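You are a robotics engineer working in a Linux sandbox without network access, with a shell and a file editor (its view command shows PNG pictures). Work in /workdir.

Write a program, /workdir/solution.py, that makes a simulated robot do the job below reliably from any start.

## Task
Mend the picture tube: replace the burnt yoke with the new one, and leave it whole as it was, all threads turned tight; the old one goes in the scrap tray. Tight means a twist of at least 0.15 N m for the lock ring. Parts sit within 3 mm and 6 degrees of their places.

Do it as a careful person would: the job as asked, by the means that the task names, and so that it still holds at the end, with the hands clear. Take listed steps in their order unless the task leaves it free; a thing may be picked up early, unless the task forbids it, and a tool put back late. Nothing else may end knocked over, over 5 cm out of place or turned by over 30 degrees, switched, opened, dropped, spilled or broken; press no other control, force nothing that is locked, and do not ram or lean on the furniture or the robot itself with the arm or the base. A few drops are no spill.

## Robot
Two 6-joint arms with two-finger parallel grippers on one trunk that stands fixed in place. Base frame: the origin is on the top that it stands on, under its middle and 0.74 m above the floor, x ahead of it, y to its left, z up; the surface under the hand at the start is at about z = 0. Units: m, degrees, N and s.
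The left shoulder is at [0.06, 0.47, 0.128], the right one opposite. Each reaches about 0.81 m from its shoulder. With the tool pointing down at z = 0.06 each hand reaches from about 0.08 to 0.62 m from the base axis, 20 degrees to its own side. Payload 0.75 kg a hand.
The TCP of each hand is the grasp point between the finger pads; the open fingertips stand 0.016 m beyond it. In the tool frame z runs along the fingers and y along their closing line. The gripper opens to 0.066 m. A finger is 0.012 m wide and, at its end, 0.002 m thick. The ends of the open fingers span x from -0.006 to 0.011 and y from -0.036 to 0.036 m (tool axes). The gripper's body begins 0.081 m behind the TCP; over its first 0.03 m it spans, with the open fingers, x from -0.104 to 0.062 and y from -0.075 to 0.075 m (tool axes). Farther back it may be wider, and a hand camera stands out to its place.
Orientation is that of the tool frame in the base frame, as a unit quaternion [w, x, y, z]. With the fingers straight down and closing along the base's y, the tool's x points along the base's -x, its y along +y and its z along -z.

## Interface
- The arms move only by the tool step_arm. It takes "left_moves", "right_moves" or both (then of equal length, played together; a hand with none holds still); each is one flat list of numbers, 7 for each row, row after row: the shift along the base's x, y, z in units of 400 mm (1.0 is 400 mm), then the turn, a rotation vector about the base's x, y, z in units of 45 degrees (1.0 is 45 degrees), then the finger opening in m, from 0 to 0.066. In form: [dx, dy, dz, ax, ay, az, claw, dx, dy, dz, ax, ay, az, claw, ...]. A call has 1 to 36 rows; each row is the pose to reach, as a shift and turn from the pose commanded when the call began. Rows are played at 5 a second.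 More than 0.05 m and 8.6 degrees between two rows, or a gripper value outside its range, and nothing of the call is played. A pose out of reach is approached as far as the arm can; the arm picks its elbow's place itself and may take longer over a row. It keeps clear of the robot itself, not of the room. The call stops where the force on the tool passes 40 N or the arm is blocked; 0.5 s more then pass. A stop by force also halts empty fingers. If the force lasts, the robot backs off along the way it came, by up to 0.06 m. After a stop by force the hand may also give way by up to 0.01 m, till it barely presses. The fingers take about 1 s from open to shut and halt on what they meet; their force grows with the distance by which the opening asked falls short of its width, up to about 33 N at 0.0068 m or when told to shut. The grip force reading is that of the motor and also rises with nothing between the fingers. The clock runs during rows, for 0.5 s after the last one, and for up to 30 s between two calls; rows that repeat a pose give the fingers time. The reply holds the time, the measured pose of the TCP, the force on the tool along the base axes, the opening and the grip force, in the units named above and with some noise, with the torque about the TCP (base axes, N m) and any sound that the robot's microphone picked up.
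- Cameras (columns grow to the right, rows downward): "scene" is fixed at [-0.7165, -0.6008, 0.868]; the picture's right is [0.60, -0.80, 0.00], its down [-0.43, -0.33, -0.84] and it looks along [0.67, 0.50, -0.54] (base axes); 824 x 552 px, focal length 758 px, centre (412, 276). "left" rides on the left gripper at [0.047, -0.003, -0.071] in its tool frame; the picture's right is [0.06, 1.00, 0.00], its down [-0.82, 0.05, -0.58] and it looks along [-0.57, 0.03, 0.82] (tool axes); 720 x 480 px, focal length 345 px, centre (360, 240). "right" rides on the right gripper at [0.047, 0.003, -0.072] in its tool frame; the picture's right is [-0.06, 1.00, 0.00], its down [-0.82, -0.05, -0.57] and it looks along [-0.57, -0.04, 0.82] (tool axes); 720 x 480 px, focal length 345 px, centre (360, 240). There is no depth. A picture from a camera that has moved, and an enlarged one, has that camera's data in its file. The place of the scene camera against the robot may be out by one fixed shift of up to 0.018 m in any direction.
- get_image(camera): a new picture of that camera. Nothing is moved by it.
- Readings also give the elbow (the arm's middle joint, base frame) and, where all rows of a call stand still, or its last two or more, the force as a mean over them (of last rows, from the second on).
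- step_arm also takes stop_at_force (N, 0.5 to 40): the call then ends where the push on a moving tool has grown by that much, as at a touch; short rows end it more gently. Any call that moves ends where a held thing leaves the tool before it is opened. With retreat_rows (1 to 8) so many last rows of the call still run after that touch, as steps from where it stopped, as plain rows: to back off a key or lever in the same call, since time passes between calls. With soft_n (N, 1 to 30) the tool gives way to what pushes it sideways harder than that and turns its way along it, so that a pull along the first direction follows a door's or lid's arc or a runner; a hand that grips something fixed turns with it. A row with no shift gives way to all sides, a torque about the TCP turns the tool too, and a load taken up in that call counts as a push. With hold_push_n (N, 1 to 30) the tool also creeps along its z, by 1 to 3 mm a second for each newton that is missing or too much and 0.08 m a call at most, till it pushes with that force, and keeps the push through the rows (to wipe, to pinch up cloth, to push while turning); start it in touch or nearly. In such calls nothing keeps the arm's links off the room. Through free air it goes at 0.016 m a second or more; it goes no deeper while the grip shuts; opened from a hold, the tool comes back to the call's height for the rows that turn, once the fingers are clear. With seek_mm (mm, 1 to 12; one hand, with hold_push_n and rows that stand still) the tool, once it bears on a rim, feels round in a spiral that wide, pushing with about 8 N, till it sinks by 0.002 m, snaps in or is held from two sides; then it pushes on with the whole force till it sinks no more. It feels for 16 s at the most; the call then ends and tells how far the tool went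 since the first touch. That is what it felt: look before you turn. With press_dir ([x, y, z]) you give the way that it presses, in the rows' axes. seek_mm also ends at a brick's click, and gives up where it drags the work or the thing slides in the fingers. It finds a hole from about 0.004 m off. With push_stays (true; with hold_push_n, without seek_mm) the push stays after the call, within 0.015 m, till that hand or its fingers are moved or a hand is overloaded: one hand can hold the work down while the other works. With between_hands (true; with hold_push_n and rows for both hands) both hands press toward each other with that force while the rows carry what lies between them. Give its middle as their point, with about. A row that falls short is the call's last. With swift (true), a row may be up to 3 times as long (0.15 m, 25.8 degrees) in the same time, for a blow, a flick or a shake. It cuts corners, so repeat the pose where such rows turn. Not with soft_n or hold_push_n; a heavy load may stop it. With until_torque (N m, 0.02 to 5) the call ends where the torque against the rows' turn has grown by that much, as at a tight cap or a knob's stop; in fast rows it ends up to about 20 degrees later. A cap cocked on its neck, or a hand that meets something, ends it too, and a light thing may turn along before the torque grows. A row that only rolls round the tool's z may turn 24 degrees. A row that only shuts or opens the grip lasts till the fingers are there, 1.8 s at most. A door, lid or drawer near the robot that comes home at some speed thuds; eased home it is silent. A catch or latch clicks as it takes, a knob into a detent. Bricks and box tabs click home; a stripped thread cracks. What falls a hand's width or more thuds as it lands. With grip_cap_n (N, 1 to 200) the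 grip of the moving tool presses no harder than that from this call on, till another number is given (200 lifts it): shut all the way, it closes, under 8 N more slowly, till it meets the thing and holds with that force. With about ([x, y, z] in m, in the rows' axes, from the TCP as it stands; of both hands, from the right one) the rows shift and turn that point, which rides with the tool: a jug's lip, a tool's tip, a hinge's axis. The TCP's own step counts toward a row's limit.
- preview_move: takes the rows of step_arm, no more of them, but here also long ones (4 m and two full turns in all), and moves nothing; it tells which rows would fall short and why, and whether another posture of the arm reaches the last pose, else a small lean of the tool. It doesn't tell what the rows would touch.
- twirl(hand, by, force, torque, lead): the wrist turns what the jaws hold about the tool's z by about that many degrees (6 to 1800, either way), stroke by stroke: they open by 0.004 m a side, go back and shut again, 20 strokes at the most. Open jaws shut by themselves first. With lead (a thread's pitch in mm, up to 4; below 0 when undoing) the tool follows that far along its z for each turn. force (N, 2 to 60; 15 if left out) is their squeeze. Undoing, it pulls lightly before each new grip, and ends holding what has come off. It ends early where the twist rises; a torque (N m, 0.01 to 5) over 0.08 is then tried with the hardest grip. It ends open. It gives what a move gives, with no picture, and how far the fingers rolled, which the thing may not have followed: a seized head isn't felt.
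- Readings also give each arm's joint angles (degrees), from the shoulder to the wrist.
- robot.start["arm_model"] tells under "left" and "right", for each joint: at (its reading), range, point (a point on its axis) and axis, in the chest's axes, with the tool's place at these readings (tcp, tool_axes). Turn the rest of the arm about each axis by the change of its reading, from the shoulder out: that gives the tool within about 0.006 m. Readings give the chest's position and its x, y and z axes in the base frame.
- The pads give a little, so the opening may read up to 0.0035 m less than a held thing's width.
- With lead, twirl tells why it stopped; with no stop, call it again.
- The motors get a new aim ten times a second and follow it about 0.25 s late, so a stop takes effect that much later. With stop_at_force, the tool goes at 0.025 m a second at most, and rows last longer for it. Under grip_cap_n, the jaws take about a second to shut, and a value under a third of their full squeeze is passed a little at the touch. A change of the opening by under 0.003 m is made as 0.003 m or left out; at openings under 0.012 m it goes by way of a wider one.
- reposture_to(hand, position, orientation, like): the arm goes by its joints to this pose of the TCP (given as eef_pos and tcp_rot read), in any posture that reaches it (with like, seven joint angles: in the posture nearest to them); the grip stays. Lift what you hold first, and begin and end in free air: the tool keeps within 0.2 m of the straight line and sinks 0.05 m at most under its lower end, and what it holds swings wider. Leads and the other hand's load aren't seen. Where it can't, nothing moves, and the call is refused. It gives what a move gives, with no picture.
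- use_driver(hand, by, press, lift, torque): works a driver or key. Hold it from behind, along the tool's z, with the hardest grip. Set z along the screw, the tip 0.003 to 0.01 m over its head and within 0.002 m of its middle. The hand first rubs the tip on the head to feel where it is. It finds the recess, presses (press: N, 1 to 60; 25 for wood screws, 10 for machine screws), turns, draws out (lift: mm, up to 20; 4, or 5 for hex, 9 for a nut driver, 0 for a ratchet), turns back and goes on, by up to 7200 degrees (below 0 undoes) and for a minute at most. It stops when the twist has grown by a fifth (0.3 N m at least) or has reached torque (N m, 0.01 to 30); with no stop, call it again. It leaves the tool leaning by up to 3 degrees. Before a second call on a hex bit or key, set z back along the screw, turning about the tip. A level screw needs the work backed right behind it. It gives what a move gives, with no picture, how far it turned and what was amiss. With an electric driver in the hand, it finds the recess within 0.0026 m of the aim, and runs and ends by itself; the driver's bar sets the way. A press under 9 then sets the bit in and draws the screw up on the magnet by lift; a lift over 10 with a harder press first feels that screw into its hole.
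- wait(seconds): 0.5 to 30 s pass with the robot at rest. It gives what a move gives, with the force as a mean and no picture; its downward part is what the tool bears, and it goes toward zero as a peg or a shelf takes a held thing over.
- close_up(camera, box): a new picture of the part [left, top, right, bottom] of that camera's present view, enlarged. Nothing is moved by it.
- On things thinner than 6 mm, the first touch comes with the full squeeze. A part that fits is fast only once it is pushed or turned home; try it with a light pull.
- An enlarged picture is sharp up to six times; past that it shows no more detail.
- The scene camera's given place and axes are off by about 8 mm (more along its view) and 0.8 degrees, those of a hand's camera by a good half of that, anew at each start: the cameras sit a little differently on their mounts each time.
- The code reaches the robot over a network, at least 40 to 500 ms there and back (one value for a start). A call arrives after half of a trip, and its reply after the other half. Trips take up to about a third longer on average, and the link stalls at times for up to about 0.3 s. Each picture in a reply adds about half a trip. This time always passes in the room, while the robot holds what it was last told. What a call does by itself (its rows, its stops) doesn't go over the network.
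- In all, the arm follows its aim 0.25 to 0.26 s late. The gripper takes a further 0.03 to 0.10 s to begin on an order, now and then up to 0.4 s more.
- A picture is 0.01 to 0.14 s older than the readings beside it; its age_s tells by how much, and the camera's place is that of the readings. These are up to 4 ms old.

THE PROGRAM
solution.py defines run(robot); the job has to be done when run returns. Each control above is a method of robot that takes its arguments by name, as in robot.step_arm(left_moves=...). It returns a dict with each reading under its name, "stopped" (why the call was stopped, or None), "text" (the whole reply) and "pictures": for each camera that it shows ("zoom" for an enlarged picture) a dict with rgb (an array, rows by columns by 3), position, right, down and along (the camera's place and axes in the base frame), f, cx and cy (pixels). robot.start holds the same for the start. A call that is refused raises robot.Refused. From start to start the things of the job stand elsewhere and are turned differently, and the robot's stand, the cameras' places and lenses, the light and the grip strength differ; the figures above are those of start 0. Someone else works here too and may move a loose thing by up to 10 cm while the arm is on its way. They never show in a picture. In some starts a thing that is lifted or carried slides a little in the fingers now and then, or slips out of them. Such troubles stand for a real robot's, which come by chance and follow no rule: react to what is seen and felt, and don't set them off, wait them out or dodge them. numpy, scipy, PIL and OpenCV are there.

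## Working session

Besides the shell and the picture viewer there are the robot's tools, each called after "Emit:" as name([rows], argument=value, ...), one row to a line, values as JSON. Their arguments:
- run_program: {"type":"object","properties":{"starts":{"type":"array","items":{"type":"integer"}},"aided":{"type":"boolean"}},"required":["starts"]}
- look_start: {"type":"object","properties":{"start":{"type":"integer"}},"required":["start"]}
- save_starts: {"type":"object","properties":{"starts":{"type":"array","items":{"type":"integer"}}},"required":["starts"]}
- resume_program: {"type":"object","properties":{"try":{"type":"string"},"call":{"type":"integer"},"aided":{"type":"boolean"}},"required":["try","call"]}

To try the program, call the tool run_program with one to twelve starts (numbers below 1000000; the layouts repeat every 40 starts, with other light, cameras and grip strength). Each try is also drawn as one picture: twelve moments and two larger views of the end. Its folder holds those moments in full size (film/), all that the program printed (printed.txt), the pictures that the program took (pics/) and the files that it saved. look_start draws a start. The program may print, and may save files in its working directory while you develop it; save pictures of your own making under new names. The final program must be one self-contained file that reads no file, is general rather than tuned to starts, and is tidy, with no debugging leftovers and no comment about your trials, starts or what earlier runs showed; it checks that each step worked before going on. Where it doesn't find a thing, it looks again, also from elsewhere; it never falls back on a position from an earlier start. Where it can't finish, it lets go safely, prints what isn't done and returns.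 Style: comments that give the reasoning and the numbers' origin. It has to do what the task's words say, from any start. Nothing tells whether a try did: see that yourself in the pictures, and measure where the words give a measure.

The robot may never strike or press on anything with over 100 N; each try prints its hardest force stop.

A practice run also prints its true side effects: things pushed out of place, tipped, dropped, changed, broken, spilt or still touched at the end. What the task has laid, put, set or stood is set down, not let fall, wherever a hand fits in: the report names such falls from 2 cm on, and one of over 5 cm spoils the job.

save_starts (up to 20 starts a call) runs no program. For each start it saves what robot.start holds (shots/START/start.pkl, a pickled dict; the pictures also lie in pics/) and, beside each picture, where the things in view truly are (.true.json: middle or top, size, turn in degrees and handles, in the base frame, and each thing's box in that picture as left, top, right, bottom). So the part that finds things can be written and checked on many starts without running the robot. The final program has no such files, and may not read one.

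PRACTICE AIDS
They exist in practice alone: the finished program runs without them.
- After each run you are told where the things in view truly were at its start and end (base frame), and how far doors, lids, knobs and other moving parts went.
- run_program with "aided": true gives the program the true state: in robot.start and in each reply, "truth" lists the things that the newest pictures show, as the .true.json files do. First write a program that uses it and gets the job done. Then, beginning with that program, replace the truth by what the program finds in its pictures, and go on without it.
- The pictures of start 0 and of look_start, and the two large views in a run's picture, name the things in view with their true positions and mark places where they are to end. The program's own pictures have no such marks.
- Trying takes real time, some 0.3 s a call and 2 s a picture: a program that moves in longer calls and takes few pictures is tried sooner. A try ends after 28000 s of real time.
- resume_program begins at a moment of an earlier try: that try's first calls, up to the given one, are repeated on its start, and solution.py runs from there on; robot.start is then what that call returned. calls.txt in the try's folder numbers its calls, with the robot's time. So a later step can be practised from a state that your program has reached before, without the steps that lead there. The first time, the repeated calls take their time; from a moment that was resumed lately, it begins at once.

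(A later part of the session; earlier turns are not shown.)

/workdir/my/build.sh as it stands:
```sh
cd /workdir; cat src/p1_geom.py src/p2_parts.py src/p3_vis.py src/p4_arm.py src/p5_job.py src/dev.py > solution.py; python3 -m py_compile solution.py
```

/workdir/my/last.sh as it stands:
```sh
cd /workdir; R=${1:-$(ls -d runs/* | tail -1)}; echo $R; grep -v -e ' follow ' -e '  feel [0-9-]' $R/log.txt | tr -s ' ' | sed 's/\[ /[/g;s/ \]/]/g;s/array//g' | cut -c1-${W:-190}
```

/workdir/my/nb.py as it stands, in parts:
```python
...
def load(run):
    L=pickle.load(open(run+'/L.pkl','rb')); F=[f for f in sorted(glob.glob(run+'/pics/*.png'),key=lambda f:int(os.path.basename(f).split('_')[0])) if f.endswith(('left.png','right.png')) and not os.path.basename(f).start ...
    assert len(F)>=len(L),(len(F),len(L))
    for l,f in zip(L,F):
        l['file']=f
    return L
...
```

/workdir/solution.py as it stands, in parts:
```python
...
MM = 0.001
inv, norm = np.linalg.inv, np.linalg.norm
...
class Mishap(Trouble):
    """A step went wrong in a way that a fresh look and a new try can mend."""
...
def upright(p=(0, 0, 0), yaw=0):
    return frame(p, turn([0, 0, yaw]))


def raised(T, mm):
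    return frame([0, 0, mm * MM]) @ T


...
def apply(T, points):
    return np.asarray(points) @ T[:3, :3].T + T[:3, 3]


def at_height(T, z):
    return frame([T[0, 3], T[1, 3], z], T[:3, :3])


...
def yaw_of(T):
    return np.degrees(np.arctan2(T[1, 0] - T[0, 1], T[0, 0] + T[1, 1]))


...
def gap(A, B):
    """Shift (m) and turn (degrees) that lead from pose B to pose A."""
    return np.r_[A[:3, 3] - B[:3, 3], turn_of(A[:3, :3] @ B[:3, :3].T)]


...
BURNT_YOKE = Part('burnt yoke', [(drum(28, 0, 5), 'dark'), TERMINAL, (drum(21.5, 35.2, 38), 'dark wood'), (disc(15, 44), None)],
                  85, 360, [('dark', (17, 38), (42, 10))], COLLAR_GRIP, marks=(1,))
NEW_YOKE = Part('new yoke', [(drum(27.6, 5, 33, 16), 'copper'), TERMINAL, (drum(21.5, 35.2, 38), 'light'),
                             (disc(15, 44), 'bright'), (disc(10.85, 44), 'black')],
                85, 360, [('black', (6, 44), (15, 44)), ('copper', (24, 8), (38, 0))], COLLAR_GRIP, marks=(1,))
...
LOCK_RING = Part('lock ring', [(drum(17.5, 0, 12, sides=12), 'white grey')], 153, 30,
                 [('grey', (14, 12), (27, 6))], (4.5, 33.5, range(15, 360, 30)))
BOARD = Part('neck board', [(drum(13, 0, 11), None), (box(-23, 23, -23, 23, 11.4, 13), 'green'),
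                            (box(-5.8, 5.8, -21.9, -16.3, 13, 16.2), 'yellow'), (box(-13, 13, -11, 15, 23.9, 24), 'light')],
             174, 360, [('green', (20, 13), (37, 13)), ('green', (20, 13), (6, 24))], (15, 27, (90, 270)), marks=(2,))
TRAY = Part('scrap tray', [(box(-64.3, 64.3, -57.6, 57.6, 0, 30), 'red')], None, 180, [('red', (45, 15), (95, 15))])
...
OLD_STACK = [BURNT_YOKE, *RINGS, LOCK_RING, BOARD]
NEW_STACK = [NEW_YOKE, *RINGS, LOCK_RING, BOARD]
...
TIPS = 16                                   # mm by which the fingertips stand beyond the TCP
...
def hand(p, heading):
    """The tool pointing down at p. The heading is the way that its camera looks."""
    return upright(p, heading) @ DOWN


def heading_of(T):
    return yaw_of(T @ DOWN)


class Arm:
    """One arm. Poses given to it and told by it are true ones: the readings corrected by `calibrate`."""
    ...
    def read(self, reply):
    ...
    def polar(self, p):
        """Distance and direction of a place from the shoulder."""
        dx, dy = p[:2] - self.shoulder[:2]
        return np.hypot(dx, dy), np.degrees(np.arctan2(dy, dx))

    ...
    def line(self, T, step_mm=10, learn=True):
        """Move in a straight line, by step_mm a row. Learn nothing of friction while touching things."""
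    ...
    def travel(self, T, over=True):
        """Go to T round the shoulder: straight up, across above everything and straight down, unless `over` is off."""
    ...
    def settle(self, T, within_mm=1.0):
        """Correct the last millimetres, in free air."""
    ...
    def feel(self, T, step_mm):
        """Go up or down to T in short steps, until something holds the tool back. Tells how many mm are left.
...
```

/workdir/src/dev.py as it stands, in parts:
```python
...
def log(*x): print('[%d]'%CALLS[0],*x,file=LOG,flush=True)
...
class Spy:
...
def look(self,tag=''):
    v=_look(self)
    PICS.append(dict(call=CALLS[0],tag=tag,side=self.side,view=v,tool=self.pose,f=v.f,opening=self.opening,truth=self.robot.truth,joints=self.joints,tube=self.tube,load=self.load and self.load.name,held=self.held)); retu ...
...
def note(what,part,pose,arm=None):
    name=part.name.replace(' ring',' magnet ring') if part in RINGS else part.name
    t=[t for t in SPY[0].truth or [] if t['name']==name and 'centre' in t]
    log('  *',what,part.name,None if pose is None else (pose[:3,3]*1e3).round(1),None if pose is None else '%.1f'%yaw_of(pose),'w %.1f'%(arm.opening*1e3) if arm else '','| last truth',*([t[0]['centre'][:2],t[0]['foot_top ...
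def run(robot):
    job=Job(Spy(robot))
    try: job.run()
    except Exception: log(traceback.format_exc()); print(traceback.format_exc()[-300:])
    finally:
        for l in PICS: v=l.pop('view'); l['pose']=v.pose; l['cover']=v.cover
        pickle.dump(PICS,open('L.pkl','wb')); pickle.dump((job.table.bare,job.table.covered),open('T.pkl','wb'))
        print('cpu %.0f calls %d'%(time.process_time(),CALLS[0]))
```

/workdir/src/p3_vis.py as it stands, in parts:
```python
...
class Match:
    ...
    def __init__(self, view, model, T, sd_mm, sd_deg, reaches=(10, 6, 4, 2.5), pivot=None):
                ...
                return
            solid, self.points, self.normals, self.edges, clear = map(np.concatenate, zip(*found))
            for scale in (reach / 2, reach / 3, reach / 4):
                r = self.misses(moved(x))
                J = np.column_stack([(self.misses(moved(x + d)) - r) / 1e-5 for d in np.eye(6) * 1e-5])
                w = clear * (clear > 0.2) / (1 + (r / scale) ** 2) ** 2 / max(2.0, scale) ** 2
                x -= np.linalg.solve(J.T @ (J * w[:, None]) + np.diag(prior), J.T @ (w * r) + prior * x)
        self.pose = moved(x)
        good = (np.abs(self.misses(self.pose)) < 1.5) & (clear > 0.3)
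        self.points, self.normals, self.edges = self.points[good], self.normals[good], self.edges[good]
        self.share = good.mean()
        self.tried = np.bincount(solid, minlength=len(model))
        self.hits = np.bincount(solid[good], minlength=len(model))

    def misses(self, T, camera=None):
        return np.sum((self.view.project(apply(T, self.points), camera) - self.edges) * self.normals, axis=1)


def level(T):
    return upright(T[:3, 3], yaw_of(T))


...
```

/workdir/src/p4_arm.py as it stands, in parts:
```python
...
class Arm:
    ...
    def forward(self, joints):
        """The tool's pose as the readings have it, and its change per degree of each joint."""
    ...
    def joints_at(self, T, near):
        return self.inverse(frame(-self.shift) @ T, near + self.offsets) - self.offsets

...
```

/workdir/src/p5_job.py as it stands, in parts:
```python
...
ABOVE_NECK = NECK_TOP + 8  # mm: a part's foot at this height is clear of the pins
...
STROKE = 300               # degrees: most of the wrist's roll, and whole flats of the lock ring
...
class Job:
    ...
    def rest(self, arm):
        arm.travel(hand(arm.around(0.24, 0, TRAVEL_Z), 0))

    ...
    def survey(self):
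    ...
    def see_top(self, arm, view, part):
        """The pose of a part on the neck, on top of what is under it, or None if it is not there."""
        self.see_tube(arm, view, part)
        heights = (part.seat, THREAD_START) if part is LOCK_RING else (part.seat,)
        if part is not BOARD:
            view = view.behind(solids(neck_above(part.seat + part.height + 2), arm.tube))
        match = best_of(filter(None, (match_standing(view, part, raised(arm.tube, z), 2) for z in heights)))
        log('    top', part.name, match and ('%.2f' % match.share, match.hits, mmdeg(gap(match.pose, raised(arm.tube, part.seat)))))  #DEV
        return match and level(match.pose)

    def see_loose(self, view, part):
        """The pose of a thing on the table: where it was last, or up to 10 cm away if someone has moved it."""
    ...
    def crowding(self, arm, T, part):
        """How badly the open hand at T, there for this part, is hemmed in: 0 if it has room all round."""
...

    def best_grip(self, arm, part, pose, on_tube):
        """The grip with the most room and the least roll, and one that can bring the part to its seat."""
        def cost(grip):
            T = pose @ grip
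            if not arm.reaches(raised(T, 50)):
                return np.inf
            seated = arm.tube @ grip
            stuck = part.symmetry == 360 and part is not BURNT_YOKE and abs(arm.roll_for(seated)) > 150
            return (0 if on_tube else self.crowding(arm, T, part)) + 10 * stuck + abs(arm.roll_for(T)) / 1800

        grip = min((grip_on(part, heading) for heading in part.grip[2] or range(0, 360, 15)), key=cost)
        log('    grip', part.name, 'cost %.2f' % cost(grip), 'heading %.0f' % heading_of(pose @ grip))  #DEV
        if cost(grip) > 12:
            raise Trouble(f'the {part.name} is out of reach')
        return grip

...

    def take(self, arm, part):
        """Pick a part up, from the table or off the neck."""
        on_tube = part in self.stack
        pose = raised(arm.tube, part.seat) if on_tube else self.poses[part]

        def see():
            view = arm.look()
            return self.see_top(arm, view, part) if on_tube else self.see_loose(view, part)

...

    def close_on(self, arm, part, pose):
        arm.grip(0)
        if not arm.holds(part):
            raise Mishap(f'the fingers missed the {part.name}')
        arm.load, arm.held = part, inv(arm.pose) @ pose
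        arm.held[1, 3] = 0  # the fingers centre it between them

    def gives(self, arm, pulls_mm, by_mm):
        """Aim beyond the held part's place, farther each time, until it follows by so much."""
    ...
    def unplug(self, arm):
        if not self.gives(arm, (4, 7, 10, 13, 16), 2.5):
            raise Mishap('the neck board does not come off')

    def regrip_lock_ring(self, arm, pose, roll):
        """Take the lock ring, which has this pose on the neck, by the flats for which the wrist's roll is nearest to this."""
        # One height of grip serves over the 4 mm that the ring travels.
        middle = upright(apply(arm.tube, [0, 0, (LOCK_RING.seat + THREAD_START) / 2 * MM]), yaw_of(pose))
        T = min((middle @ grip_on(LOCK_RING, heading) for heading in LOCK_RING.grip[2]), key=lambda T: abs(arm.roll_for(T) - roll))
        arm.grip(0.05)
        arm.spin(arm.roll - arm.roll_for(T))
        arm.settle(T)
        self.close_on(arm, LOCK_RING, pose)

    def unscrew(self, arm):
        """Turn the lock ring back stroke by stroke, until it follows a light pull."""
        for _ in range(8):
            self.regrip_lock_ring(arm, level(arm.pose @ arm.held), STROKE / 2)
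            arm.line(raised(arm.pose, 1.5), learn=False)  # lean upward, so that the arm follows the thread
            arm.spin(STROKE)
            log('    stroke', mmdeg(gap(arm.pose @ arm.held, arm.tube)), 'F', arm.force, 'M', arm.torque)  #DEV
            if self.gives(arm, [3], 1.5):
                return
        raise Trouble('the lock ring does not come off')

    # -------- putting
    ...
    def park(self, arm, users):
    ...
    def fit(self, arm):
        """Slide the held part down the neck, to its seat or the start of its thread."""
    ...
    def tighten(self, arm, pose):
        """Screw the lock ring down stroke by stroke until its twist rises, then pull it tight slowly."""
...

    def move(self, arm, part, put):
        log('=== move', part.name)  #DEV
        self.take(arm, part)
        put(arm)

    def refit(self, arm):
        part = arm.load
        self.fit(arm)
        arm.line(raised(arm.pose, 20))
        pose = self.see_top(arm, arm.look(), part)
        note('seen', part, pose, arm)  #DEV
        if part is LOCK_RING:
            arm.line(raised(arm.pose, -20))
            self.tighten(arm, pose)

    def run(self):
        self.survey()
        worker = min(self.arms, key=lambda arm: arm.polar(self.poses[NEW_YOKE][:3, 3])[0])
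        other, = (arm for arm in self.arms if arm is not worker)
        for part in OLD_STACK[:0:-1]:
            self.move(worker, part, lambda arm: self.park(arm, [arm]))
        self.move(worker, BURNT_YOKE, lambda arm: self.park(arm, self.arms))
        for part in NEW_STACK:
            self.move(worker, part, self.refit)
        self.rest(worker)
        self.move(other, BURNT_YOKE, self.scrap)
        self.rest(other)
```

View /workdir/my/a.png

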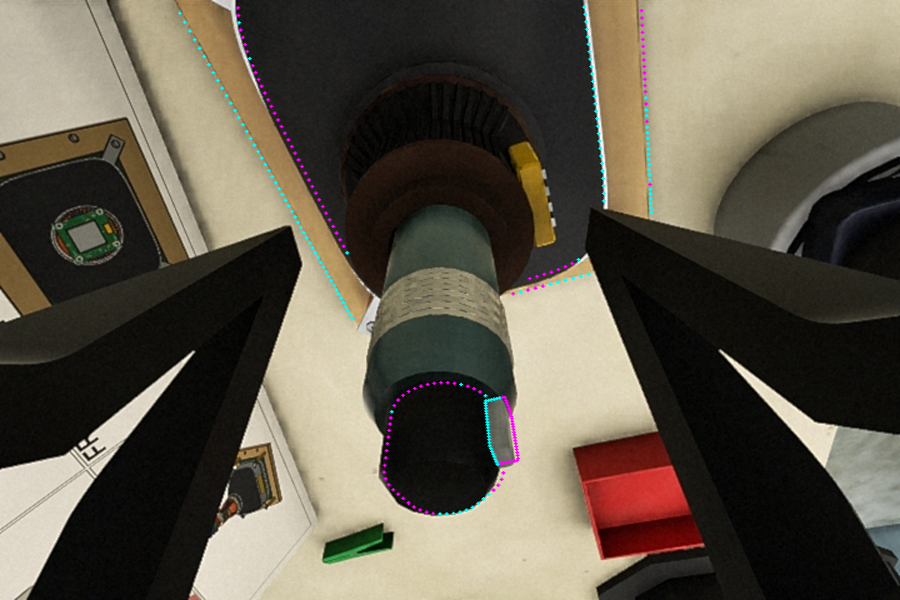

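```bash
cd /workdir; python3 - <<'E'
p=open('src/p3_vis.py').read()
p=p.replace("""        good = (np.abs(self.misses(self.pose)) < 1.5) & (clear > 0.3)
""","""        # An edge counts within 1.5 pixels, or within the 0.5 mm to which the models are true.
        distance = norm(apply(self.pose, self.points) - view.pose[:3, 3], axis=1)
        good = (np.abs(self.misses(self.pose)) < np.maximum(1.5, 0.5 * MM * view.f / distance)) & (clear > 0.3)
""")
open('src/p3_vis.py','w').write(p)
p=open('src/p5_job.py').read()
a=p.index("    def take(self, arm, part):"); b=p.index("    def close_on(")
p=p[:a]+'''    def inspect(self, arm, part, heading):
        """Look down on the tube from just above it. Returns the pose of this part on the neck, or None."""
        arm.travel(hand(apply(arm.tube, [0, 0, (ABOVE_NECK + 12 + TIPS) * MM]), heading),
                   over=norm(arm.pose[:2, 3] - arm.tube[:2, 3]) > 0.02)
        return self.see_top(arm, arm.look(), part)

    def take_from_tube(self, arm, part):
        pose = raised(arm.tube, part.seat)
        pose = self.inspect(arm, part, heading_of(pose @ self.best_grip(arm, part, pose)))
        if pose is None:
            raise Mishap(f'the {part.name} is not on the neck')
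        if part is LOCK_RING:
            self.unscrew(arm, pose)
        else:
            self.grasp(arm, part, pose, self.best_grip(arm, part, pose))
        if part is BOARD:
            self.unplug(arm)
        if arm.feel(raised(arm.pose, ABOVE_NECK + 4 - self.height_on_neck(arm, arm.pose @ arm.held)), 10) > 4:
            raise Mishap(f'the {part.name} sticks on the neck')
        self.stack.remove(part)

    def take_from_table(self, arm, part):
        for _ in range(4):
            pose = self.poses[part]
            grip = self.best_grip(arm, part, pose)
            arm.travel(raised(pose @ grip, 55))
            # Look from above, and again with the fingers round the part: it may be moved at any time.
            if self.stays(arm, part, 15):
                arm.settle(raised(self.poses[part] @ grip, 50), 3)
                arm.line(self.poses[part] @ grip)
                if self.stays(arm, part, 4):
                    self.grasp(arm, part, self.poses[part], grip)
                    del self.poses[part]
                    return arm.line(raised(arm.pose, 55))
        raise Mishap(f'the {part.name} does not stay put')

    def stays(self, arm, part, within_mm):
        before = self.poses[part]
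        if self.see_loose(arm.look(), part) is None:
            raise Mishap(f'the {part.name} is not where it was')
        moved = gap(self.poses[part], before)
        return norm(moved[:3]) < within_mm * MM and abs(moved[5]) < 15

    def height_on_neck(self, arm, pose):
        return (pose[2, 3] - arm.tube[2, 3]) / MM

    def grasp(self, arm, part, pose, grip):
        T = pose @ grip
        if arm.pose[2, 3] > T[2, 3] + 0.01:
            arm.travel(at_height(T, arm.pose[2, 3]), over=False)
            arm.line(T)
        arm.settle(T)
        self.close_on(arm, part, pose)
        note('gripped', part, pose, arm)  #DEV

'''+p[b:]
p=p.replace("def best_grip(self, arm, part, pose, on_tube):","def best_grip(self, arm, part, pose):").replace("(0 if on_tube else self.crowding(arm, T, part))","(0 if part in self.stack else self.crowding(arm, T, part))")
p=p.replace('''    def unscrew(self, arm):
        """Turn the lock ring back stroke by stroke, until it follows a light pull."""
        for _ in range(8):
            self.regrip_lock_ring(arm, level(arm.pose @ arm.held), STROKE / 2)
''','''    def unscrew(self, arm, pose):
        """Turn the lock ring back stroke by stroke, until it follows a light pull."""
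        for _ in range(8):
            self.regrip_lock_ring(arm, pose, STROKE / 2)
''').replace('''            if self.gives(arm, [3], 1.5):
                return
''','''            if self.gives(arm, [3], 1.5):
                return
            pose = level(arm.pose @ arm.held)
''').replace('''        arm.settle(T)
        self.close_on(arm, LOCK_RING, pose)
''','''        arm.line(T)
        arm.settle(T)
        self.close_on(arm, LOCK_RING, pose)
''')
p=p.replace('''        return match and level(match.pose)

    def see_loose''','''        return match and upright([*arm.tube[:2, 3], match.pose[2, 3]], yaw_of(match.pose))

    def see_loose''')
a=p.index("    def move(self, arm, part, put):")
p=p[:a]+'''    def move(self, arm, part, put):
        if checkpoint(self): return  #DEV
        log('=== move', part.name)  #DEV
        (self.take_from_tube if part in self.stack else self.take_from_table)(arm, part)
        put(arm)

    def refit(self, arm):
        part = arm.load
        self.fit(arm)
        pose = self.inspect(arm, part, heading_of(arm.pose))
        note('seen', part, pose, arm)  #DEV
        if part is LOCK_RING:
            self.tighten(arm, pose)

    def run(self):
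        if not restore(self):  #DEV
            self.survey()  #DEV
        #FINAL self.survey()
        worker = self.worker = getattr(self, 'worker', None) or min(self.arms, key=lambda arm: arm.polar(self.poses[NEW_YOKE][:3, 3])[0])
        other, = (arm for arm in self.arms if arm is not worker)
        for part in OLD_STACK[:0:-1]:
            self.move(worker, part, lambda arm: self.park(arm, [arm]))
        self.move(worker, BURNT_YOKE, lambda arm: self.park(arm, self.arms))
        for part in NEW_STACK:
            self.move(worker, part, self.refit)
        self.rest(worker)
        self.move(other, BURNT_YOKE, self.scrap)
        self.rest(other)
'''
open('src/p5_job.py','w').write(p)
p=open('src/dev.py').read()
p=p.replace("def run(robot):\n    job=Job(Spy(robot))",'''PARTS={p.name:p for p in OLD_STACK+[NEW_YOKE,TRAY]}; MOVES=[0]; STATES={}; RESUME=None
def checkpoint(job):
    MOVES[0]+=1
    if RESUME and MOVES[0]<RESUME['move']: return True
    STATES[CALLS[0]]=dict(move=MOVES[0],call=CALLS[0],arms=[{k:copy.deepcopy(v) for k,v in a.__dict__.items() if k not in('robot','load')} for a in job.arms],worker=job.arms.index(job.worker),
        stack=[p.name for p in job.stack],poses={p.name:T for p,T in job.poses.items()},bare=job.table.bare.astype(np.int16),covered=job.table.covered.astype(np.int16))
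def restore(job):
    if not RESUME: return False
    for a,d in zip(job.arms,RESUME['arms']): a.__dict__.update(d)
    job.worker=job.arms[RESUME['worker']]; job.stack=[PARTS[n] for n in RESUME['stack']]; job.poses={PARTS[n]:T for n,T in RESUME['poses'].items()}
    job.table.bare=RESUME['bare']*1.; job.table.covered=RESUME['covered']*1.; CALLS[0]=RESUME['call']; return True
def run(robot):
    if RESUME: Arm.__init__=lambda s,r,side: s.__dict__.update(robot=r,load=None)
    job=Job(Spy(robot))''').replace("        print('cpu","        pickle.dump(STATES,open('S.pkl','wb'))\n        print('cpu").replace("print(traceback.format_exc()[-300:])","print(traceback.format_exc().split('\\n')[-2])")
open('src/dev.py','w').write(p)
E
cat > my/resume.py <<'E'
import sys,pickle,zlib,base64,os
os.system('bash /workdir/my/build.sh')
S=pickle.load(open(sys.argv[1]+'/S.pkl','rb'))[int(sys.argv[2])]
open('/workdir/solution.py','a').write("import zlib,base64\nRESUME=pickle.loads(zlib.decompress(base64.b64decode(%r)))\n"%base64.b64encode(zlib.compress(pickle.dumps(S))))
E
cat > my/show.sh <<'E'
# show.sh 'start regex' [run]
cd /workdir; W=${W:-150} bash my/last.sh $2 | sed -n "1p;/$1/,\$p" | sed 's/tube \(0\.[0-9]*\) \[[^]]*\]/tube \1/;s/[(),]//g;s/ last truth//' | grep -v -e '^ File' -e '^ [~^]'
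E
bash my/build.sh; head -3 runs/019_start0/calls.txt; tail -2 runs/019_start0/calls.txt
```

```text
1 1.1 s reposture_to
2 4.1 s step_arm
3 5.0 s reposture_to
233 507.9 s step_arm
234 508.1 s get_image
```

Emit:
run_program(starts=[0], aided=true)

```text
start 0: the program ran to its end; ended at 1066 s after 529 calls; force stops 0; side effects: none; picture: runs/020_start0/film.png
truly, at the start (base frame, m): new yoke middle [0.143, -0.3, 0.022], turned 108.0 degrees; red magnet ring middle [0.17, -0.1, 0.133], turned -90.0 degrees; green magnet ring middle [0.17, -0.1, 0.141], turned -90.0 degrees; blue magnet ring middle [0.17, -0.1, 0.149], turned -90.0 degrees; lock ring middle [0.17, -0.1, 0.159], turned -90.0 degrees; neck board middle [0.17, -0.1, 0.186], turned -90.0 degrees; burnt yoke middle [0.17, -0.1, 0.107], turned -90.0 degrees; scrap top [0.09, 0.23, 0.004], turned -90.0 degrees; leaflet middle [0.423, -0.032, 0.133], turned -105.0 degrees; green peg middle [0.37, 0.24, 0.008], turned -169.0 degrees; wire reel middle [0.585, 0.42, 0.015], turned -86.0 degrees
truly, at the end (base frame, m): new yoke middle [0.169, -0.1, 0.107], turned -90.0 degrees; red magnet ring middle [0.169, -0.1, 0.133], turned -90.0 degrees; green magnet ring middle [0.17, -0.1, 0.141], turned -90.0 degrees; blue magnet ring middle [0.17, -0.1, 0.149], turned -91.0 degrees; lock ring middle [0.17, -0.1, 0.159], turned -86.0 degrees; neck board middle [0.17, -0.1, 0.186], turned -91.0 degrees; burnt yoke middle [0.094, 0.223, 0.026], turned 135.0 degrees; scrap top [0.09, 0.23, 0.004], turned -90.0 degrees; green peg middle [0.37, 0.24, 0.008], turned -169.0 degrees; parts carton middle [0.585, -0.5, 0.03], turned -88.0 degrees; wire reel middle [0.585, 0.42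, 0.015], turned -86.0 degrees
cpu 62 calls 529
```

```bash
cd /workdir; bash my/show.sh '=== move burnt' | head -170
```

```text
runs/020_start0
[242] === move burnt yoke
[242] grip burnt yoke cost 0.00 heading 75
[245] tube 0.91 [0.2 0. 0.1 -0.1 -0.2 -0.1]
[245] top burnt yoke '0.80' [17 27 42 0] [0.3 0.2 0.2 0.  -0.  0.3]
[245] grip burnt yoke cost 0.00 heading 75
[248] settle 1 [0.5 0.1 1.3 0.2 0.1 -0.3]
[249] * gripped burnt yoke [168.2 -98.8 84.9] -89.5 w 29.3 | [0.17 -0.1] 0.085 -90.0 0
[263] feel ends -0.7 [-0.1 -0.4 -0. -0. -0.] F [-1.1 -2.4 -5.1]
[263] spot [100.0 75.0 0.13]
[265] load burnt yoke 0.93 [38 24 52 0] [40 28 55 0] [-0.3 -0.8 0. -1. 0.5 -0.2] 
[269] feel ends -2.3 [-0.8 1.6 -0. 0.1 0.1] F [0.2 0.5 0.4]
[271] feel ends 7.2 [-1.4 1.2 -0.2 0.3 0.1] F [1.1 2.9 11.5]
[274] loose burnt yoke '0.89' [34 37 48 0] [-1.  -0.9 0.1 -0.4 0.4 -0.6]
[274] * set down burnt yoke [100.6 73.1 -0.7] -120.7 w 66.0 | [0.102 0.073] 0.0 -120.0 0
[274] === move new yoke
[274] grip new yoke cost 0.04 heading -17
[277] loose new yoke '1.00' [34 27 60 60 60] [1.3 0.9 -0.4 0.  -0.4 5.3]
[278] settle 1 [-0.6 -1.6 -1.3 -0.9 0.4 -0.1]
[280] loose new yoke '0.92' [44 24 59 60 60] [0.3 0.1 0.  0.2 -0.5 -0.1]
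[281] settle 1 [-0.1 0.2 -0.1 0.2 -0.2 -0.1]
[282] * gripped new yoke [143.9 -298.5 -0.5] 107.8 w 28.5 | [0.143 -0.299] 0.0 108.0 0
[286] load new yoke 0.76 [40 15 51 19 41] [45 15 57 42 60] [0.3 -0.5 0.3 0.1 0.5 -0.] 
[286] tube 0.77 [-0.3 0.2 0.1 -0.1 -0.2 -0.]
[289] settle 2 [-0.5 0.3 0.3 0. 0.1 0.]
[289] * over neck new yoke [168.4 -99. 188.5] -89.9 w 28.5 | [0.171 -0.1] 0.189 -90.0 0
[293] feel ends 0.5 [-0.1 -0.6 0.4 -0.2 -0.3] F [2.4 7.1 0.6]
[302] feel ends -0.5 [0. -0.4 0.1 0.1 -0.2] F [2.1 5.3 0.9]
[305] feel ends 2.4 [0.1 -0.3 0. 0.1 -0.5] F [0.6 -0.2 14.7]
[306] * fitted new yoke [167.9 -98.6 84.8] -89.9 w 65.6 | [0.169 -0.1] 0.085 -90.0 0
[308] tube 0.85 [-0.1 -0.3 -0.2 -0.1 -0.3 0.1]
[308] top new yoke '0.86' [35 10 45 21 0] [-0.5 -0.4 0.  0.  0.1 0.4]
[308] * seen new yoke [167.8 -98.9 84.6] -89.4 w 65.6 | [0.169 -0.1] 0.085 -90.0 0
[308] === move red ring
[308] grip red ring cost 0.01 heading 29
[311] loose red ring '0.98' [23 14 51] [-0.2 -0.  0.1 -0.  0.  0.2]
[312] settle 1 [-0.1 0.4 -0.3 -0. 0.2 -0.1]
[314] loose red ring '0.97' [32 19 61] [0.3 -0.1 0.2 -0.  0.1 0.1]
[319] settle 5 [-0.1 0.7 -0.4 0. 0.1 -0.2]
[320] * gripped red ring [340.1 -399.6 0.6] -150.3 w 35.7 | [0.338 -0.401] 0.0 -150.0 0
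[324] load red ring 0.91 [29 15 42] [31 18 45] [0.1 -0.1 -0.1 -0.2 0. 0.2] 
[324] tube 0.83 [0. -0.1 0. -0.3 -0.3 -0.1]
[326] settle 1 [-0.3 0.4 -0. 0.2 0.1 0.1]
[326] * over neck red ring [168.2 -99.4 188.6] -90.0 w 35.7 | [0.17 -0.101] 0.189 -90.0 0
[332] feel ends -0.9 [-0. 0.4 0.1 0.2 -0.] F [1.8 1. 2.5]
[336] feel ends -0.3 [-0.3 -0.6 -0.1 0.1 -0.2] F [1.3 -0.6 2.9]
[339] feel ends 2.4 [-0.3 -0.6 -0.1 0.1 -0.2] F [2. 0.9 15.]
[340] * fitted red ring [167.8 -99. 128.6] -89.9 w 65.8 | [0.169 -0.1] 0.129 -90.0 0
[342] tube 0.90 [-0.1 -0.2 0.4 -0.1 -0.3 0.1]
[342] top red ring '0.87' [13 0 40] [-0.  0.8 0.  -0.  0.  -0.3]
[342] * seen red ring [167.8 -99.3 129.] -90.1 w 65.8 | [0.169 -0.1] 0.129 -90.0 0
[342] === move green ring
[342] grip green ring cost 0.01 heading 29
[344] loose green ring '0.96' [21 12 53] [-0.2 -0.1 0.2 -0.  0.  -0.2]
[345] settle 1 [-0.2 -0.6 -0.5 0. 0. 0.3]
[347] loose green ring '0.93' [25 19 60] [0.6 -0.2 -0.2 -0.1 0.1 1.1]
[351] settle 4 [0.5 0. -0.1 0.1 0.1 -0.4]
[352] * gripped green ring [256.7 -409.5 -0.1] -149.6 w 35.7 | [0.255 -0.411] 0.0 -150.0 0
[356] load green ring 0.87 [21 18 43] [31 18 45] [0.1 0.1 0.2 -0.2 0. 0.1] 
[356] tube 0.84 [0.1 0.4 -0.5 -0.1 -0.1 0.]
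[358] settle 1 [0.3 -0.3 0.9 -0. 0. -0.1]
[358] * over neck green ring [167.7 -98.6 187.6] -89.7 w 35.7 | [0.17 -0.1] 0.188 -90.0 1
[363] feel ends -1.7 [-0.1 0. 0.4 -0. 0.] F [0.7 0.9 2.4]
[366] feel ends -1.4 [-0. -0.5 0.1 -0. -0.2] F [1.6 0.5 3.3]
[368] feel ends 2.6 [-0.4 0.1 0.1 -0. -0.2] F [0.2 1.5 13.3]
[369] * fitted green ring [167.9 -98.9 136.5] -89.8 w 65.8 | [0.169 -0.1] 0.137 -90.0 0
[371] tube 0.90 [-0.3 -0.4 0.3 -0.1 -0.3 0.1]
[371] top green ring '0.94' [19 0 40] [-0.1 0.3 -0.1 -0.  0.  0.1]
[371] * seen green ring [167.6 -99.3 136.7] -89.6 w 65.8 | [0.169 -0.1] 0.137 -90.0 0
[371] === move blue ring
[371] grip blue ring cost 0.00 heading 91
[373] loose blue ring '0.99' [23 15 52] [-0.4 0.  0.  -0.  -0.  -0.2]
[374] settle 1 [-0.1 -0.4 -0.2 -0. 0. -0.3]
[376] loose blue ring '0.91' [25 19 58] [0.1 0.4 0.3 -0.1 -0.  0.4]
[376] settle 0 [0.8 0.2 0.1 0. 0.1 0.5]
[377] * gripped blue ring [30.2 -263.8 -1.8] -88.9 w 35.7 | [0.029 -0.265] 0.0 -89.0 0
[380] load blue ring 0.90 [24 17 44] [31 18 45] [0.1 -0.2 -0.2 -0.2 -0. -0.1] 
[380] tube 0.86 [0.4 0.4 -0.4 -0.2 -0.2 -0.3]
[382] settle 1 [-0.2 -0.2 0.3 -0.1 0. -0.]
[382] * over neck blue ring [168.2 -98.7 188.] -89.9 w 35.7 | [0.17 -0.1] 0.189 -91.0 0
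[388] feel ends 1.1 [0.2 0.1 0.1 0. 0.1] F [2. 0.9 2.7]
[390] feel ends -0.3 [0.2 -0.6 -0.1 0.1 -0.] F [0. -0.2 2.2]
[393] feel ends 2.4 [-0.2 -0.4 -0.1 0.1 -0.] F [0.8 3.7 12.5]
[394] * fitted blue ring [168. -99. 144.4] -89.9 w 65.8 | [0.17 -0.1] 0.145 -91.0 0
[396] tube 0.91 [-0.4 -0.2 0.5 -0. -0.3 0.2]
[396] top blue ring '0.91' [20 13 42] [-0.1 0.6 -0.1 -0.1 0.  -0.4]
[396] * seen blue ring [167.6 -99.2 144.8] -90.1 w 65.8 | [0.17 -0.1] 0.145 -91.0 0
[396] === move lock ring
[396] grip lock ring cost 0.06 heading -80
[399] loose lock ring '0.80' [48] [-0.4 -0.5 -0.3 -0.  0.  26.2]
[400] settle 1 [0.7 -0.7 1. -0.1 -0.2 -0.4]
[402] loose lock ring '0.94' [64] [0.1 0.2 0.3 0.  -0.  3.4]
[403] settle 1 [0.1 0.2 1.3 -0.1 -0.1 0.2]
[404] * gripped lock ring [359.8 -330.3 0.8] 144.2 w 33.8 | [0.359 -0.332] 0.0 144.0 0
[408] load lock ring 0.84 [42] [50] [-0.1 -0.1 -0.1 0. -0. 0.] 
[408] tube 0.85 [0.2 0.2 0.3 -0.1 -0.3 -0.1]
[410] settle 1 [0.7 0.2 0.2 0.1 0.2 -0.]
[410] * over neck lock ring [167.2 -99.2 188.9] -89.8 w 33.8 | [0.169 -0.1] 0.19 -90.0 0
[415] feel ends -0.0 [-0.3 0.3 -0. 0.1 0.1] F [0.5 -0.2 3.3]
[416] feel ends -0.7 [0.2 -0. -0.1 -0.1 -0.3] F [0.5 1.8 3.]
[419] feel ends 2.4 [-0.4 0.3 -0.5 0.3 0.] F [1. 2.7 15.3]
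[420] * fitted lock ring [167.8 -98.9 153.1] -89.8 w 65.8 | [0.17 -0.1] 0.157 -91.0 0
[422] tube 0.88 [0.4 -0.1 -0.7 -0.1 -0.3 -0.1]
[422] top lock ring '0.95' [57] [0.4 0.1 3.6 -0.  0.  -0.2]
[422] * seen lock ring [168.2 -99.1 156.] -90.2 w 65.8 | [0.17 -0.1] 0.157 -91.0 0
[426] settle 0 [0.4 -0.5 0.4 -0. 0. 0.2]
[430] stroke [-0.1 0.2 155.1 0. 0. 60.4] F [0.4 2.2 7.6] M [-0.13 0.1 0.]
[430] * stroke lock ring [168.2 -98.9 154.6] -29.6 w 33.8 | [0.17 -0.1] 0.156 -30.0 0
[435] settle 0 [0.2 0.5 -1. -0. 0. -0.5]
[439] stroke [0.3 0.1 154. 0. 0. 121.2] F [-0.3 1.2 -0.1] M [0.16 -0.42 0.04]
[439] * stroke lock ring [168.5 -98.9 153.4] 31.2 w 33.8 | [0.17 -0.1] 0.155 31.0 0
[444] settle 0 [0. 0.6 1. 0.1 0.1 0.3]
[448] stroke [0.1 0.4 152.4 -0. -0. -178.2] F [-1.4 -1.9 6.6] M [0.11 -0.37 0.03]
[448] * stroke lock ring [168.4 -98.7 151.8] 91.8 w 33.8 | [0.17 -0.1] 0.154 92.0 0
[453] settle 0 [-0.6 -0. 0.8 0.1 0.2 -0.1]
[457] >> step_arm stopped in row 4 right hand: the torque grew by the amount asked; the commanded pose is now the measured one | 
[457] stroke [-0.4 0. 150.8 0. 0. 0.5] F [0. -3.1 0.6] M [0.25 0.26 -0.13]
[457] * stroke lock ring [167.8 -99.1 150.2] -89.5 w 33.0 | [0.17 -0.1] 0.153 -79.0 0
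[465] settle 5 [0. 0.6 0.4 0.1 -0. 0.1]
[467] tight 2.8 2.0 [-0.18 0.32 0.16] w 32.9
[468] tight 4.7 2.1 [-0.23 0.24 0.2] w 32.9
[469] tight 6.4 2.4 [-0.05 0.25 0.22] w 32.9
[470] tight 8.3 2.5 [0.01 0.2 0.29] w 32.9
[471] tight 9.9 2.9 [-0.1 0.1 0.32] w 32.9
[472] === move neck board
[472] grip neck board cost 0.03 heading -15
[474] loose neck board '0.88' [0 72 47 40] [-0.1 0.2 0.4 -0.1 -0.  -0.]
[475] settle 1 [1.5 1.5 -1.6 0.4 0.1 -0.3]
[477] loose neck board '0.78' [0 87 60 16] [0.4 0.2 -0.2 -0.1 -0.2 -0.1]
[478] settle 1 [0.2 0.3 -0.7 -0.1 0.3 0.3]
[479] * gripped neck board [269.7 -319.5 -0.1] -105.2 w 26.8 | [0.27 -0.32] 0.0 -106.0 0
[482] load neck board 0.87 [0 52 57 26] [0 54 60 42] [0.9 -0. 0.1 0. -0.1 -0.5] 
[482] tube 0.91 [-0.3 -0.3 0.5 -0.1 -0.1 -0.2]
[486] settle 3 [-0.4 -0.3 0.7 0.1 0. 0.]
[486] * over neck neck board [168.3 -99.1 188.3] -90.2 w 26.8 | [0.17 -0.1] 0.189 -91.0 0
[490] feel ends 2.4 [-0.1 0.2 -0.7 0.2 0.4] F [3.5 8.7 4.3]
[491] gives -4 [-0.1 -0.4 -0. 0.6 -0.3 0.1] F [2.7 6.3 8.8] w 26.8
[492] gives -7 [0. -0.3 -0.8 1. -0.4 0.1] F [0.4 1.6 23.9] w 26.8
[493] >> step_arm heard: snap | None
[493] gives -10 [0. -0.5 -1.3 1.5 -0.4 -0.] F [0.4 0.5 23.5] w 26.8
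[495] * fitted neck board [167.9 -99.4 174.] -90.2 w 65.9 | [0.17 -0.1] 0.174 -91.0 0
[497] tube 0.92 [0.3 -0.4 -0.8 -0. -0.1 0.3]
[497] top neck board '0.92' [0 73 60 49] [0.1 0.5 -0.  -0.1 -0.1 -1.]
[497] * seen neck board [168.2 -99.8 173.2] -90.8 w 65.9 | [0.17 -0.1] 0.174 -91.0 0
[498] === move burnt yoke
[498] grip burnt yoke cost 0.11 heading 14
[500] loose burnt yoke '0.87' [28 36 49 0] [-2.7 3.5 0.3 -0.4 0.3 -0.1]
[501] settle 1 [-0.8 -0.1 3.2 -0.4 -0.1 -0.]
[503] loose burnt yoke '0.87' [28 41 64 0] [0.3 0.5 0.4 -0.5 0.3 -0.2]
[508] settle 5 [-0.4 -0.1 -0.2 0. 0.1 -0.1]
[509] * gripped burnt yoke [98.3 77.1 -0.1] -121.1 w 29.1 | [0.102 0.074] 0.0 -120.0 0
[512] load burnt yoke 0.81 [32 30 48 0] [41 41 53 0] [-0.3 0.5 0.5 0.8 0.2 0.2] 
[512] loose scrap tray '0.75' [36] [-1.7 0.5 -0.3 0.  0.  1.1]
[520] feel ends 1.3 [-0.4 0.6 0. 0.1 0.1] F [0.4 -0.1 2.3]
[525] feel ends 8.1 [-1.3 2.3 0.3 0.4 0.1] F [3.4 -2.3 12.]
[528] loose burnt yoke '0.70' [34 28 33 0] [-0.8 1.1 0.2 0.2 -0.1 -0.8]
[528] * set down burnt yoke [88.9 228.5 4.3] 134.1 w 66.0 | [0.094 0.223] 0.004 135.0 0
```

```bash
cd /workdir; ls -ld --time-style=full-iso runs/01[6-9]* runs/02*; ls -l --time-style=full-iso solution.py runs/020_start0 | head -20; tail -2 runs/020_start0/calls.txt; cat runs/020_start0/printed.txt | tail -3
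```

```text
drwxr-xr-x 4 agent agent 4096 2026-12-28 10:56:38.184267732 +0000 runs/016_start4
drwxr-xr-x 4 agent agent 4096 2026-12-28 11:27:07.332249950 +0000 runs/017_start0
drwxr-xr-x 4 agent agent 4096 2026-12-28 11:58:16.536231779 +0000 runs/018_start0
drwxr-xr-x 4 agent agent 4096 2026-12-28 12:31:19.264212505 +0000 runs/019_start0
drwxr-xr-x 4 agent agent 4096 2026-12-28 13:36:28.312174505 +0000 runs/020_start0
-rw-r--r-- 1 agent agent 62557 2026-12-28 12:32:34.024211778 +0000 solution.py

runs/020_start0:
total 6640
-rw-r--r-- 1 agent agent  178267 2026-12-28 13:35:11.090914144 +0000 L.pkl
-rw-r--r-- 1 agent agent 3811001 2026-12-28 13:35:11.096175255 +0000 S.pkl
-rw-r--r-- 1 agent agent 1152210 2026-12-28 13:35:11.093922387 +0000 T.pkl
-rw-r--r-- 1 agent agent   11070 1970-01-01 00:00:00.000000000 +0000 calls.txt
drwxr-xr-x 2 agent agent    4096 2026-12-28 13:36:28.200174506 +0000 film
-rw-r--r-- 1 agent agent 1468823 1970-01-01 00:00:00.000000000 +0000 film.png
-rw-r--r-- 1 agent agent   84288 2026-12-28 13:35:11.084175255 +0000 log.txt
drwxr-xr-x 2 agent agent    4096 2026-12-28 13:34:50.881025087 +0000 pics
-rw-r--r-- 1 agent agent      17 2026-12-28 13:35:11.096175255 +0000 printed.txt
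-rw-r--r-- 1 agent agent   62557 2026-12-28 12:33:07.007802201 +0000 solution.py
528 1058.0 s get_image
529 1065.5 s step_arm
cpu 62 calls 529
```

View /workdir/runs/020_start0/film.png

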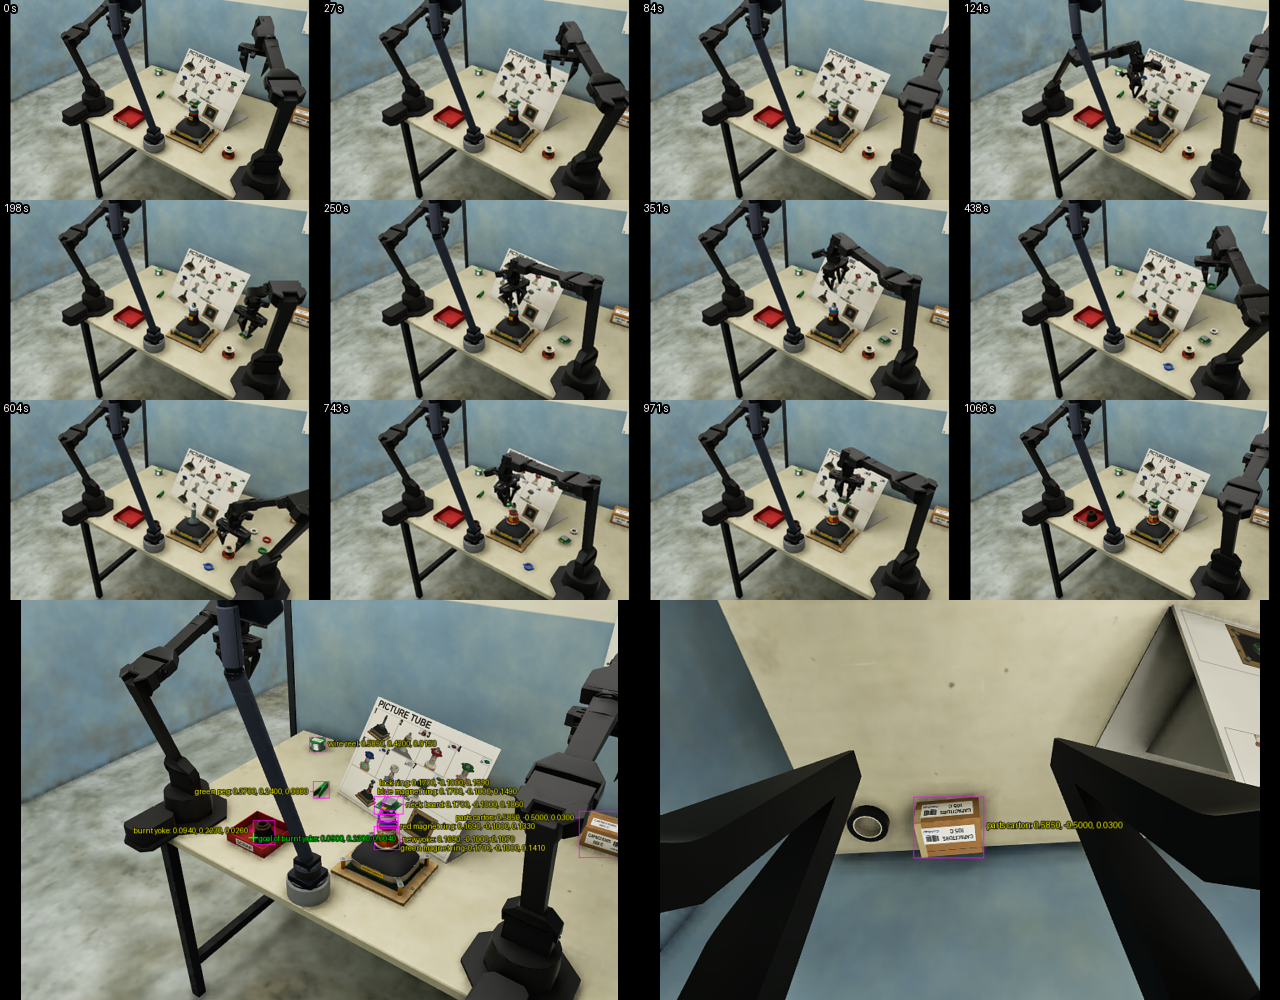

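```bash
cd /workdir; python3 - <<'E'
import os,glob,time
for r in sorted(glob.glob('runs/01[4-9]*'))+['runs/020_start0']:
    c=open(r+'/calls.txt').read().strip().split('\n')[-1]
    t0=os.path.getmtime(r+'/solution.py'); t1=os.path.getmtime(r+'/printed.txt'); t2=os.path.getmtime(r)
    print(r,c,time.strftime('%H:%M:%S',time.gmtime(t0)),'run %.0f s'%(t1-t0),'film %.0f s'%(t2-t1),len(glob.glob(r+'/pics/*.png')))
r='runs/020_start0'
T={int(l.split()[0]):float(l.split()[1]) for l in open(r+'/calls.txt') if l[0].isdigit()}
P=sorted((int(os.path.basename(f).split('_')[0]),os.path.getmtime(f)) for f in glob.glob(r+'/pics/*.png'))
out=[]
for (a,ta),(b,tb) in zip(P,P[1:]):
    if a>0: out.append('%d-%d sim%.0f real%.0f'%(a,b,T[b]-T[a],tb-ta))
print('; '.join(out))
E
nproc; uptime
```

```text
runs/014_start1 72 117.1 s step_arm 10:28:35 run 1 s film 318 s 23
runs/014_start15 92 171.8 s step_arm 10:28:12 run 1 s film 458 s 31
runs/014_start2 72 117.2 s step_arm 10:28:11 run 1 s film 330 s 23
runs/014_start22 92 157.6 s step_arm 10:28:40 run 1 s film 410 s 31
runs/014_start3 72 130.4 s step_arm 10:28:12 run 1 s film 361 s 23
runs/014_start4 72 118.7 s step_arm 10:28:12 run 1 s film 337 s 23
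runs/015_start4 90 164.5 s step_arm 10:46:40 run 1 s film 344 s 15
runs/016_start4 51 76.5 s step_arm 10:53:57 run 1 s film 159 s 3
runs/017_start0 50 179.4 s get_image 11:17:53 run 536 s film 18 s 24
runs/018_start0 267 568.5 s get_image 11:28:01 run 1743 s film 72 s 44
runs/019_start0 234 508.1 s get_image 12:00:19 run 1803 s film 57 s 45
runs/020_start0 529 1065.5 s step_arm 12:33:07 run 3724 s film 77 s 69
2
 13:45:49 up  4:44,  0 users,  load average: 0.00, 0.00, 0.00Traceback (most recent call last):
  File "<stdin>", line 11, in <module>
KeyError: 531
```

```bash
cd /workdir; cat > my/g6.py <<'E'
exec(open('/workdir/my/nb.py').read())
import re
class R: start=pickle.load(open('shots/0/start.pkl','rb'))
a=Arm(R,'right'); X=[]
for line in open('runs/020_start0/log.txt'):
    m=re.match(r'\[(\d+)\] +follow \d+ \[.*?\] miss \[(.*?)\] lag \[(.*?)\] F \[(.*?)\]',line)
    if not m: continue
    c=int(m[1]); miss,lag,F=(np.array(m[k].split(),float) for k in(2,3,4))
    if 80<c<135 or 424<c<465 or 486<=c<=494 or 51<c<60:
        q=a.joints_at(hand([.17,-.1,.2 if c>480 or c<60 else .176],0),a.joints); J=a.forward(q)[1][:3]*180/np.pi
        X.append(np.r_[c,miss+lag,-J.T@F])
X=np.array(X)
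for j in(0,1,2):
    p=np.polyfit(X[:,1+j],X[:,7+j],1); print(j,p,'res',np.std(np.polyval(p,X[:,1+j])-X[:,7+j]),np.ptp(X[:,1+j]))
print(X[X[:,0]>486])
E
python3 my/g6.py; sed -n '/def fit/,$p' src/p5_job.py | head -5; grep -n "def " src/p5_job.py | tr -s ' ' | cut -c1-60 | tr '\n' ';'
```

```text
0 [0.31 0.04] res 0.3761235820873297 1.08
1 [1.91 1.87] res 2.177470113453218 4.29
2 [3.6  0.72] res 1.5958739766667878 2.29
[[487.    -0.46  -1.59   0.91   0.88  -0.93   0.75  -0.17   0.31   2.32  -0.09   1.49   0.  ]
 [488.    -0.44  -1.44   0.85   0.88  -0.74   0.62   0.     0.23   2.12   0.     1.4    0.  ]
 [489.    -0.37   0.37   0.84   0.82  -0.64   0.09  -0.25   2.9    2.66  -0.13   0.29   0.  ]
 [490.    -0.31  -1.09   0.78   0.76  -0.38   0.45   0.34   0.99   3.35   0.17   1.87   0.  ]
 [491.    -0.36  -0.56   1.12   0.84  -0.82   0.51   0.31   2.91   4.14   0.16   1.36   0.  ]
 [492.    -0.37   1.77   1.12   0.87  -0.68   0.58  -0.03   9.11   7.52  -0.02   0.33   0.  ]
 [493.    -0.33   2.13   1.13   0.75  -0.6    0.6    0.09   9.03   7.16   0.05   0.12   0.  ]
 [494.    -0.32   1.34   0.56   0.77  -1.12   0.73  -0.23   4.42   0.97  -0.12  -1.77  -0.  ]]
    def fit(self, arm):
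        """Slide the held part down the neck, to its seat or the start of its thread."""
        part = arm.load
        rest = THREAD_START if part is LOCK_RING else part.seat
        turns = sorted(range(0, 360, part.symmetry), key=lambda yaw: abs(wrap(yaw)))
16: def __init__(self):;22: def add(self, view, tube, weight=1):;33: def room(self):;38: def at(self, values, points):;50:def grip_on(part, heading):;56:def solids(model, T):;61: def __init__(self, robot):;70: def rest(self, arm):;73: def look_round(self, arm, direction):;79: def inward(self, arm):;83: def get_bearings(self, arm):;118: def survey(self):;135: def search_table(self, view, part, around=None, radius=;142: def find(self, arms, part):;154: def see_tube(self, arm, view, unsure=None):;166: def see_top(self, arm, view, part):;176: def see_loose(self, view, part):;187: def see_load(self, arm):;202: def crowding(self, arm, T, part):;219: def best_grip(self, arm, part, pose):;221: def cost(grip):;235: def best_turn(self, arm, place):;237: def cost(pose):;244: def free_spot(self, arm, users):;268: def inspect(self, arm, part, heading):;274: def take_from_tube(self, arm, part):;289: def take_from_table(self, arm, part):;304: def stays(self, arm, part, within_mm):;311: def height_on_neck(self, arm, pose):;314: def grasp(self, arm, part, pose, grip):;323: def close_on(self, arm, part, pose):;330: def gives(self, arm, pulls_mm, by_mm):;340: def unplug(self, arm):;344: def regrip_lock_ring(self, arm, pose, roll):;355: def unscrew(self, arm, pose):;369: def beside(self, arm, T, mm):;373: def set_down(self, arm, pose):;388: def park(self, arm, users):;398: def scrap(self, arm):;399: def goal():;410: def fit(self, arm):;417: def tool(z):;438: def plug_in(self, arm, tool):;443: def tighten(self, arm, pose):;464: def move(self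, arm, part, put):;470: def refit(self, arm):;478: def run(self):;
```

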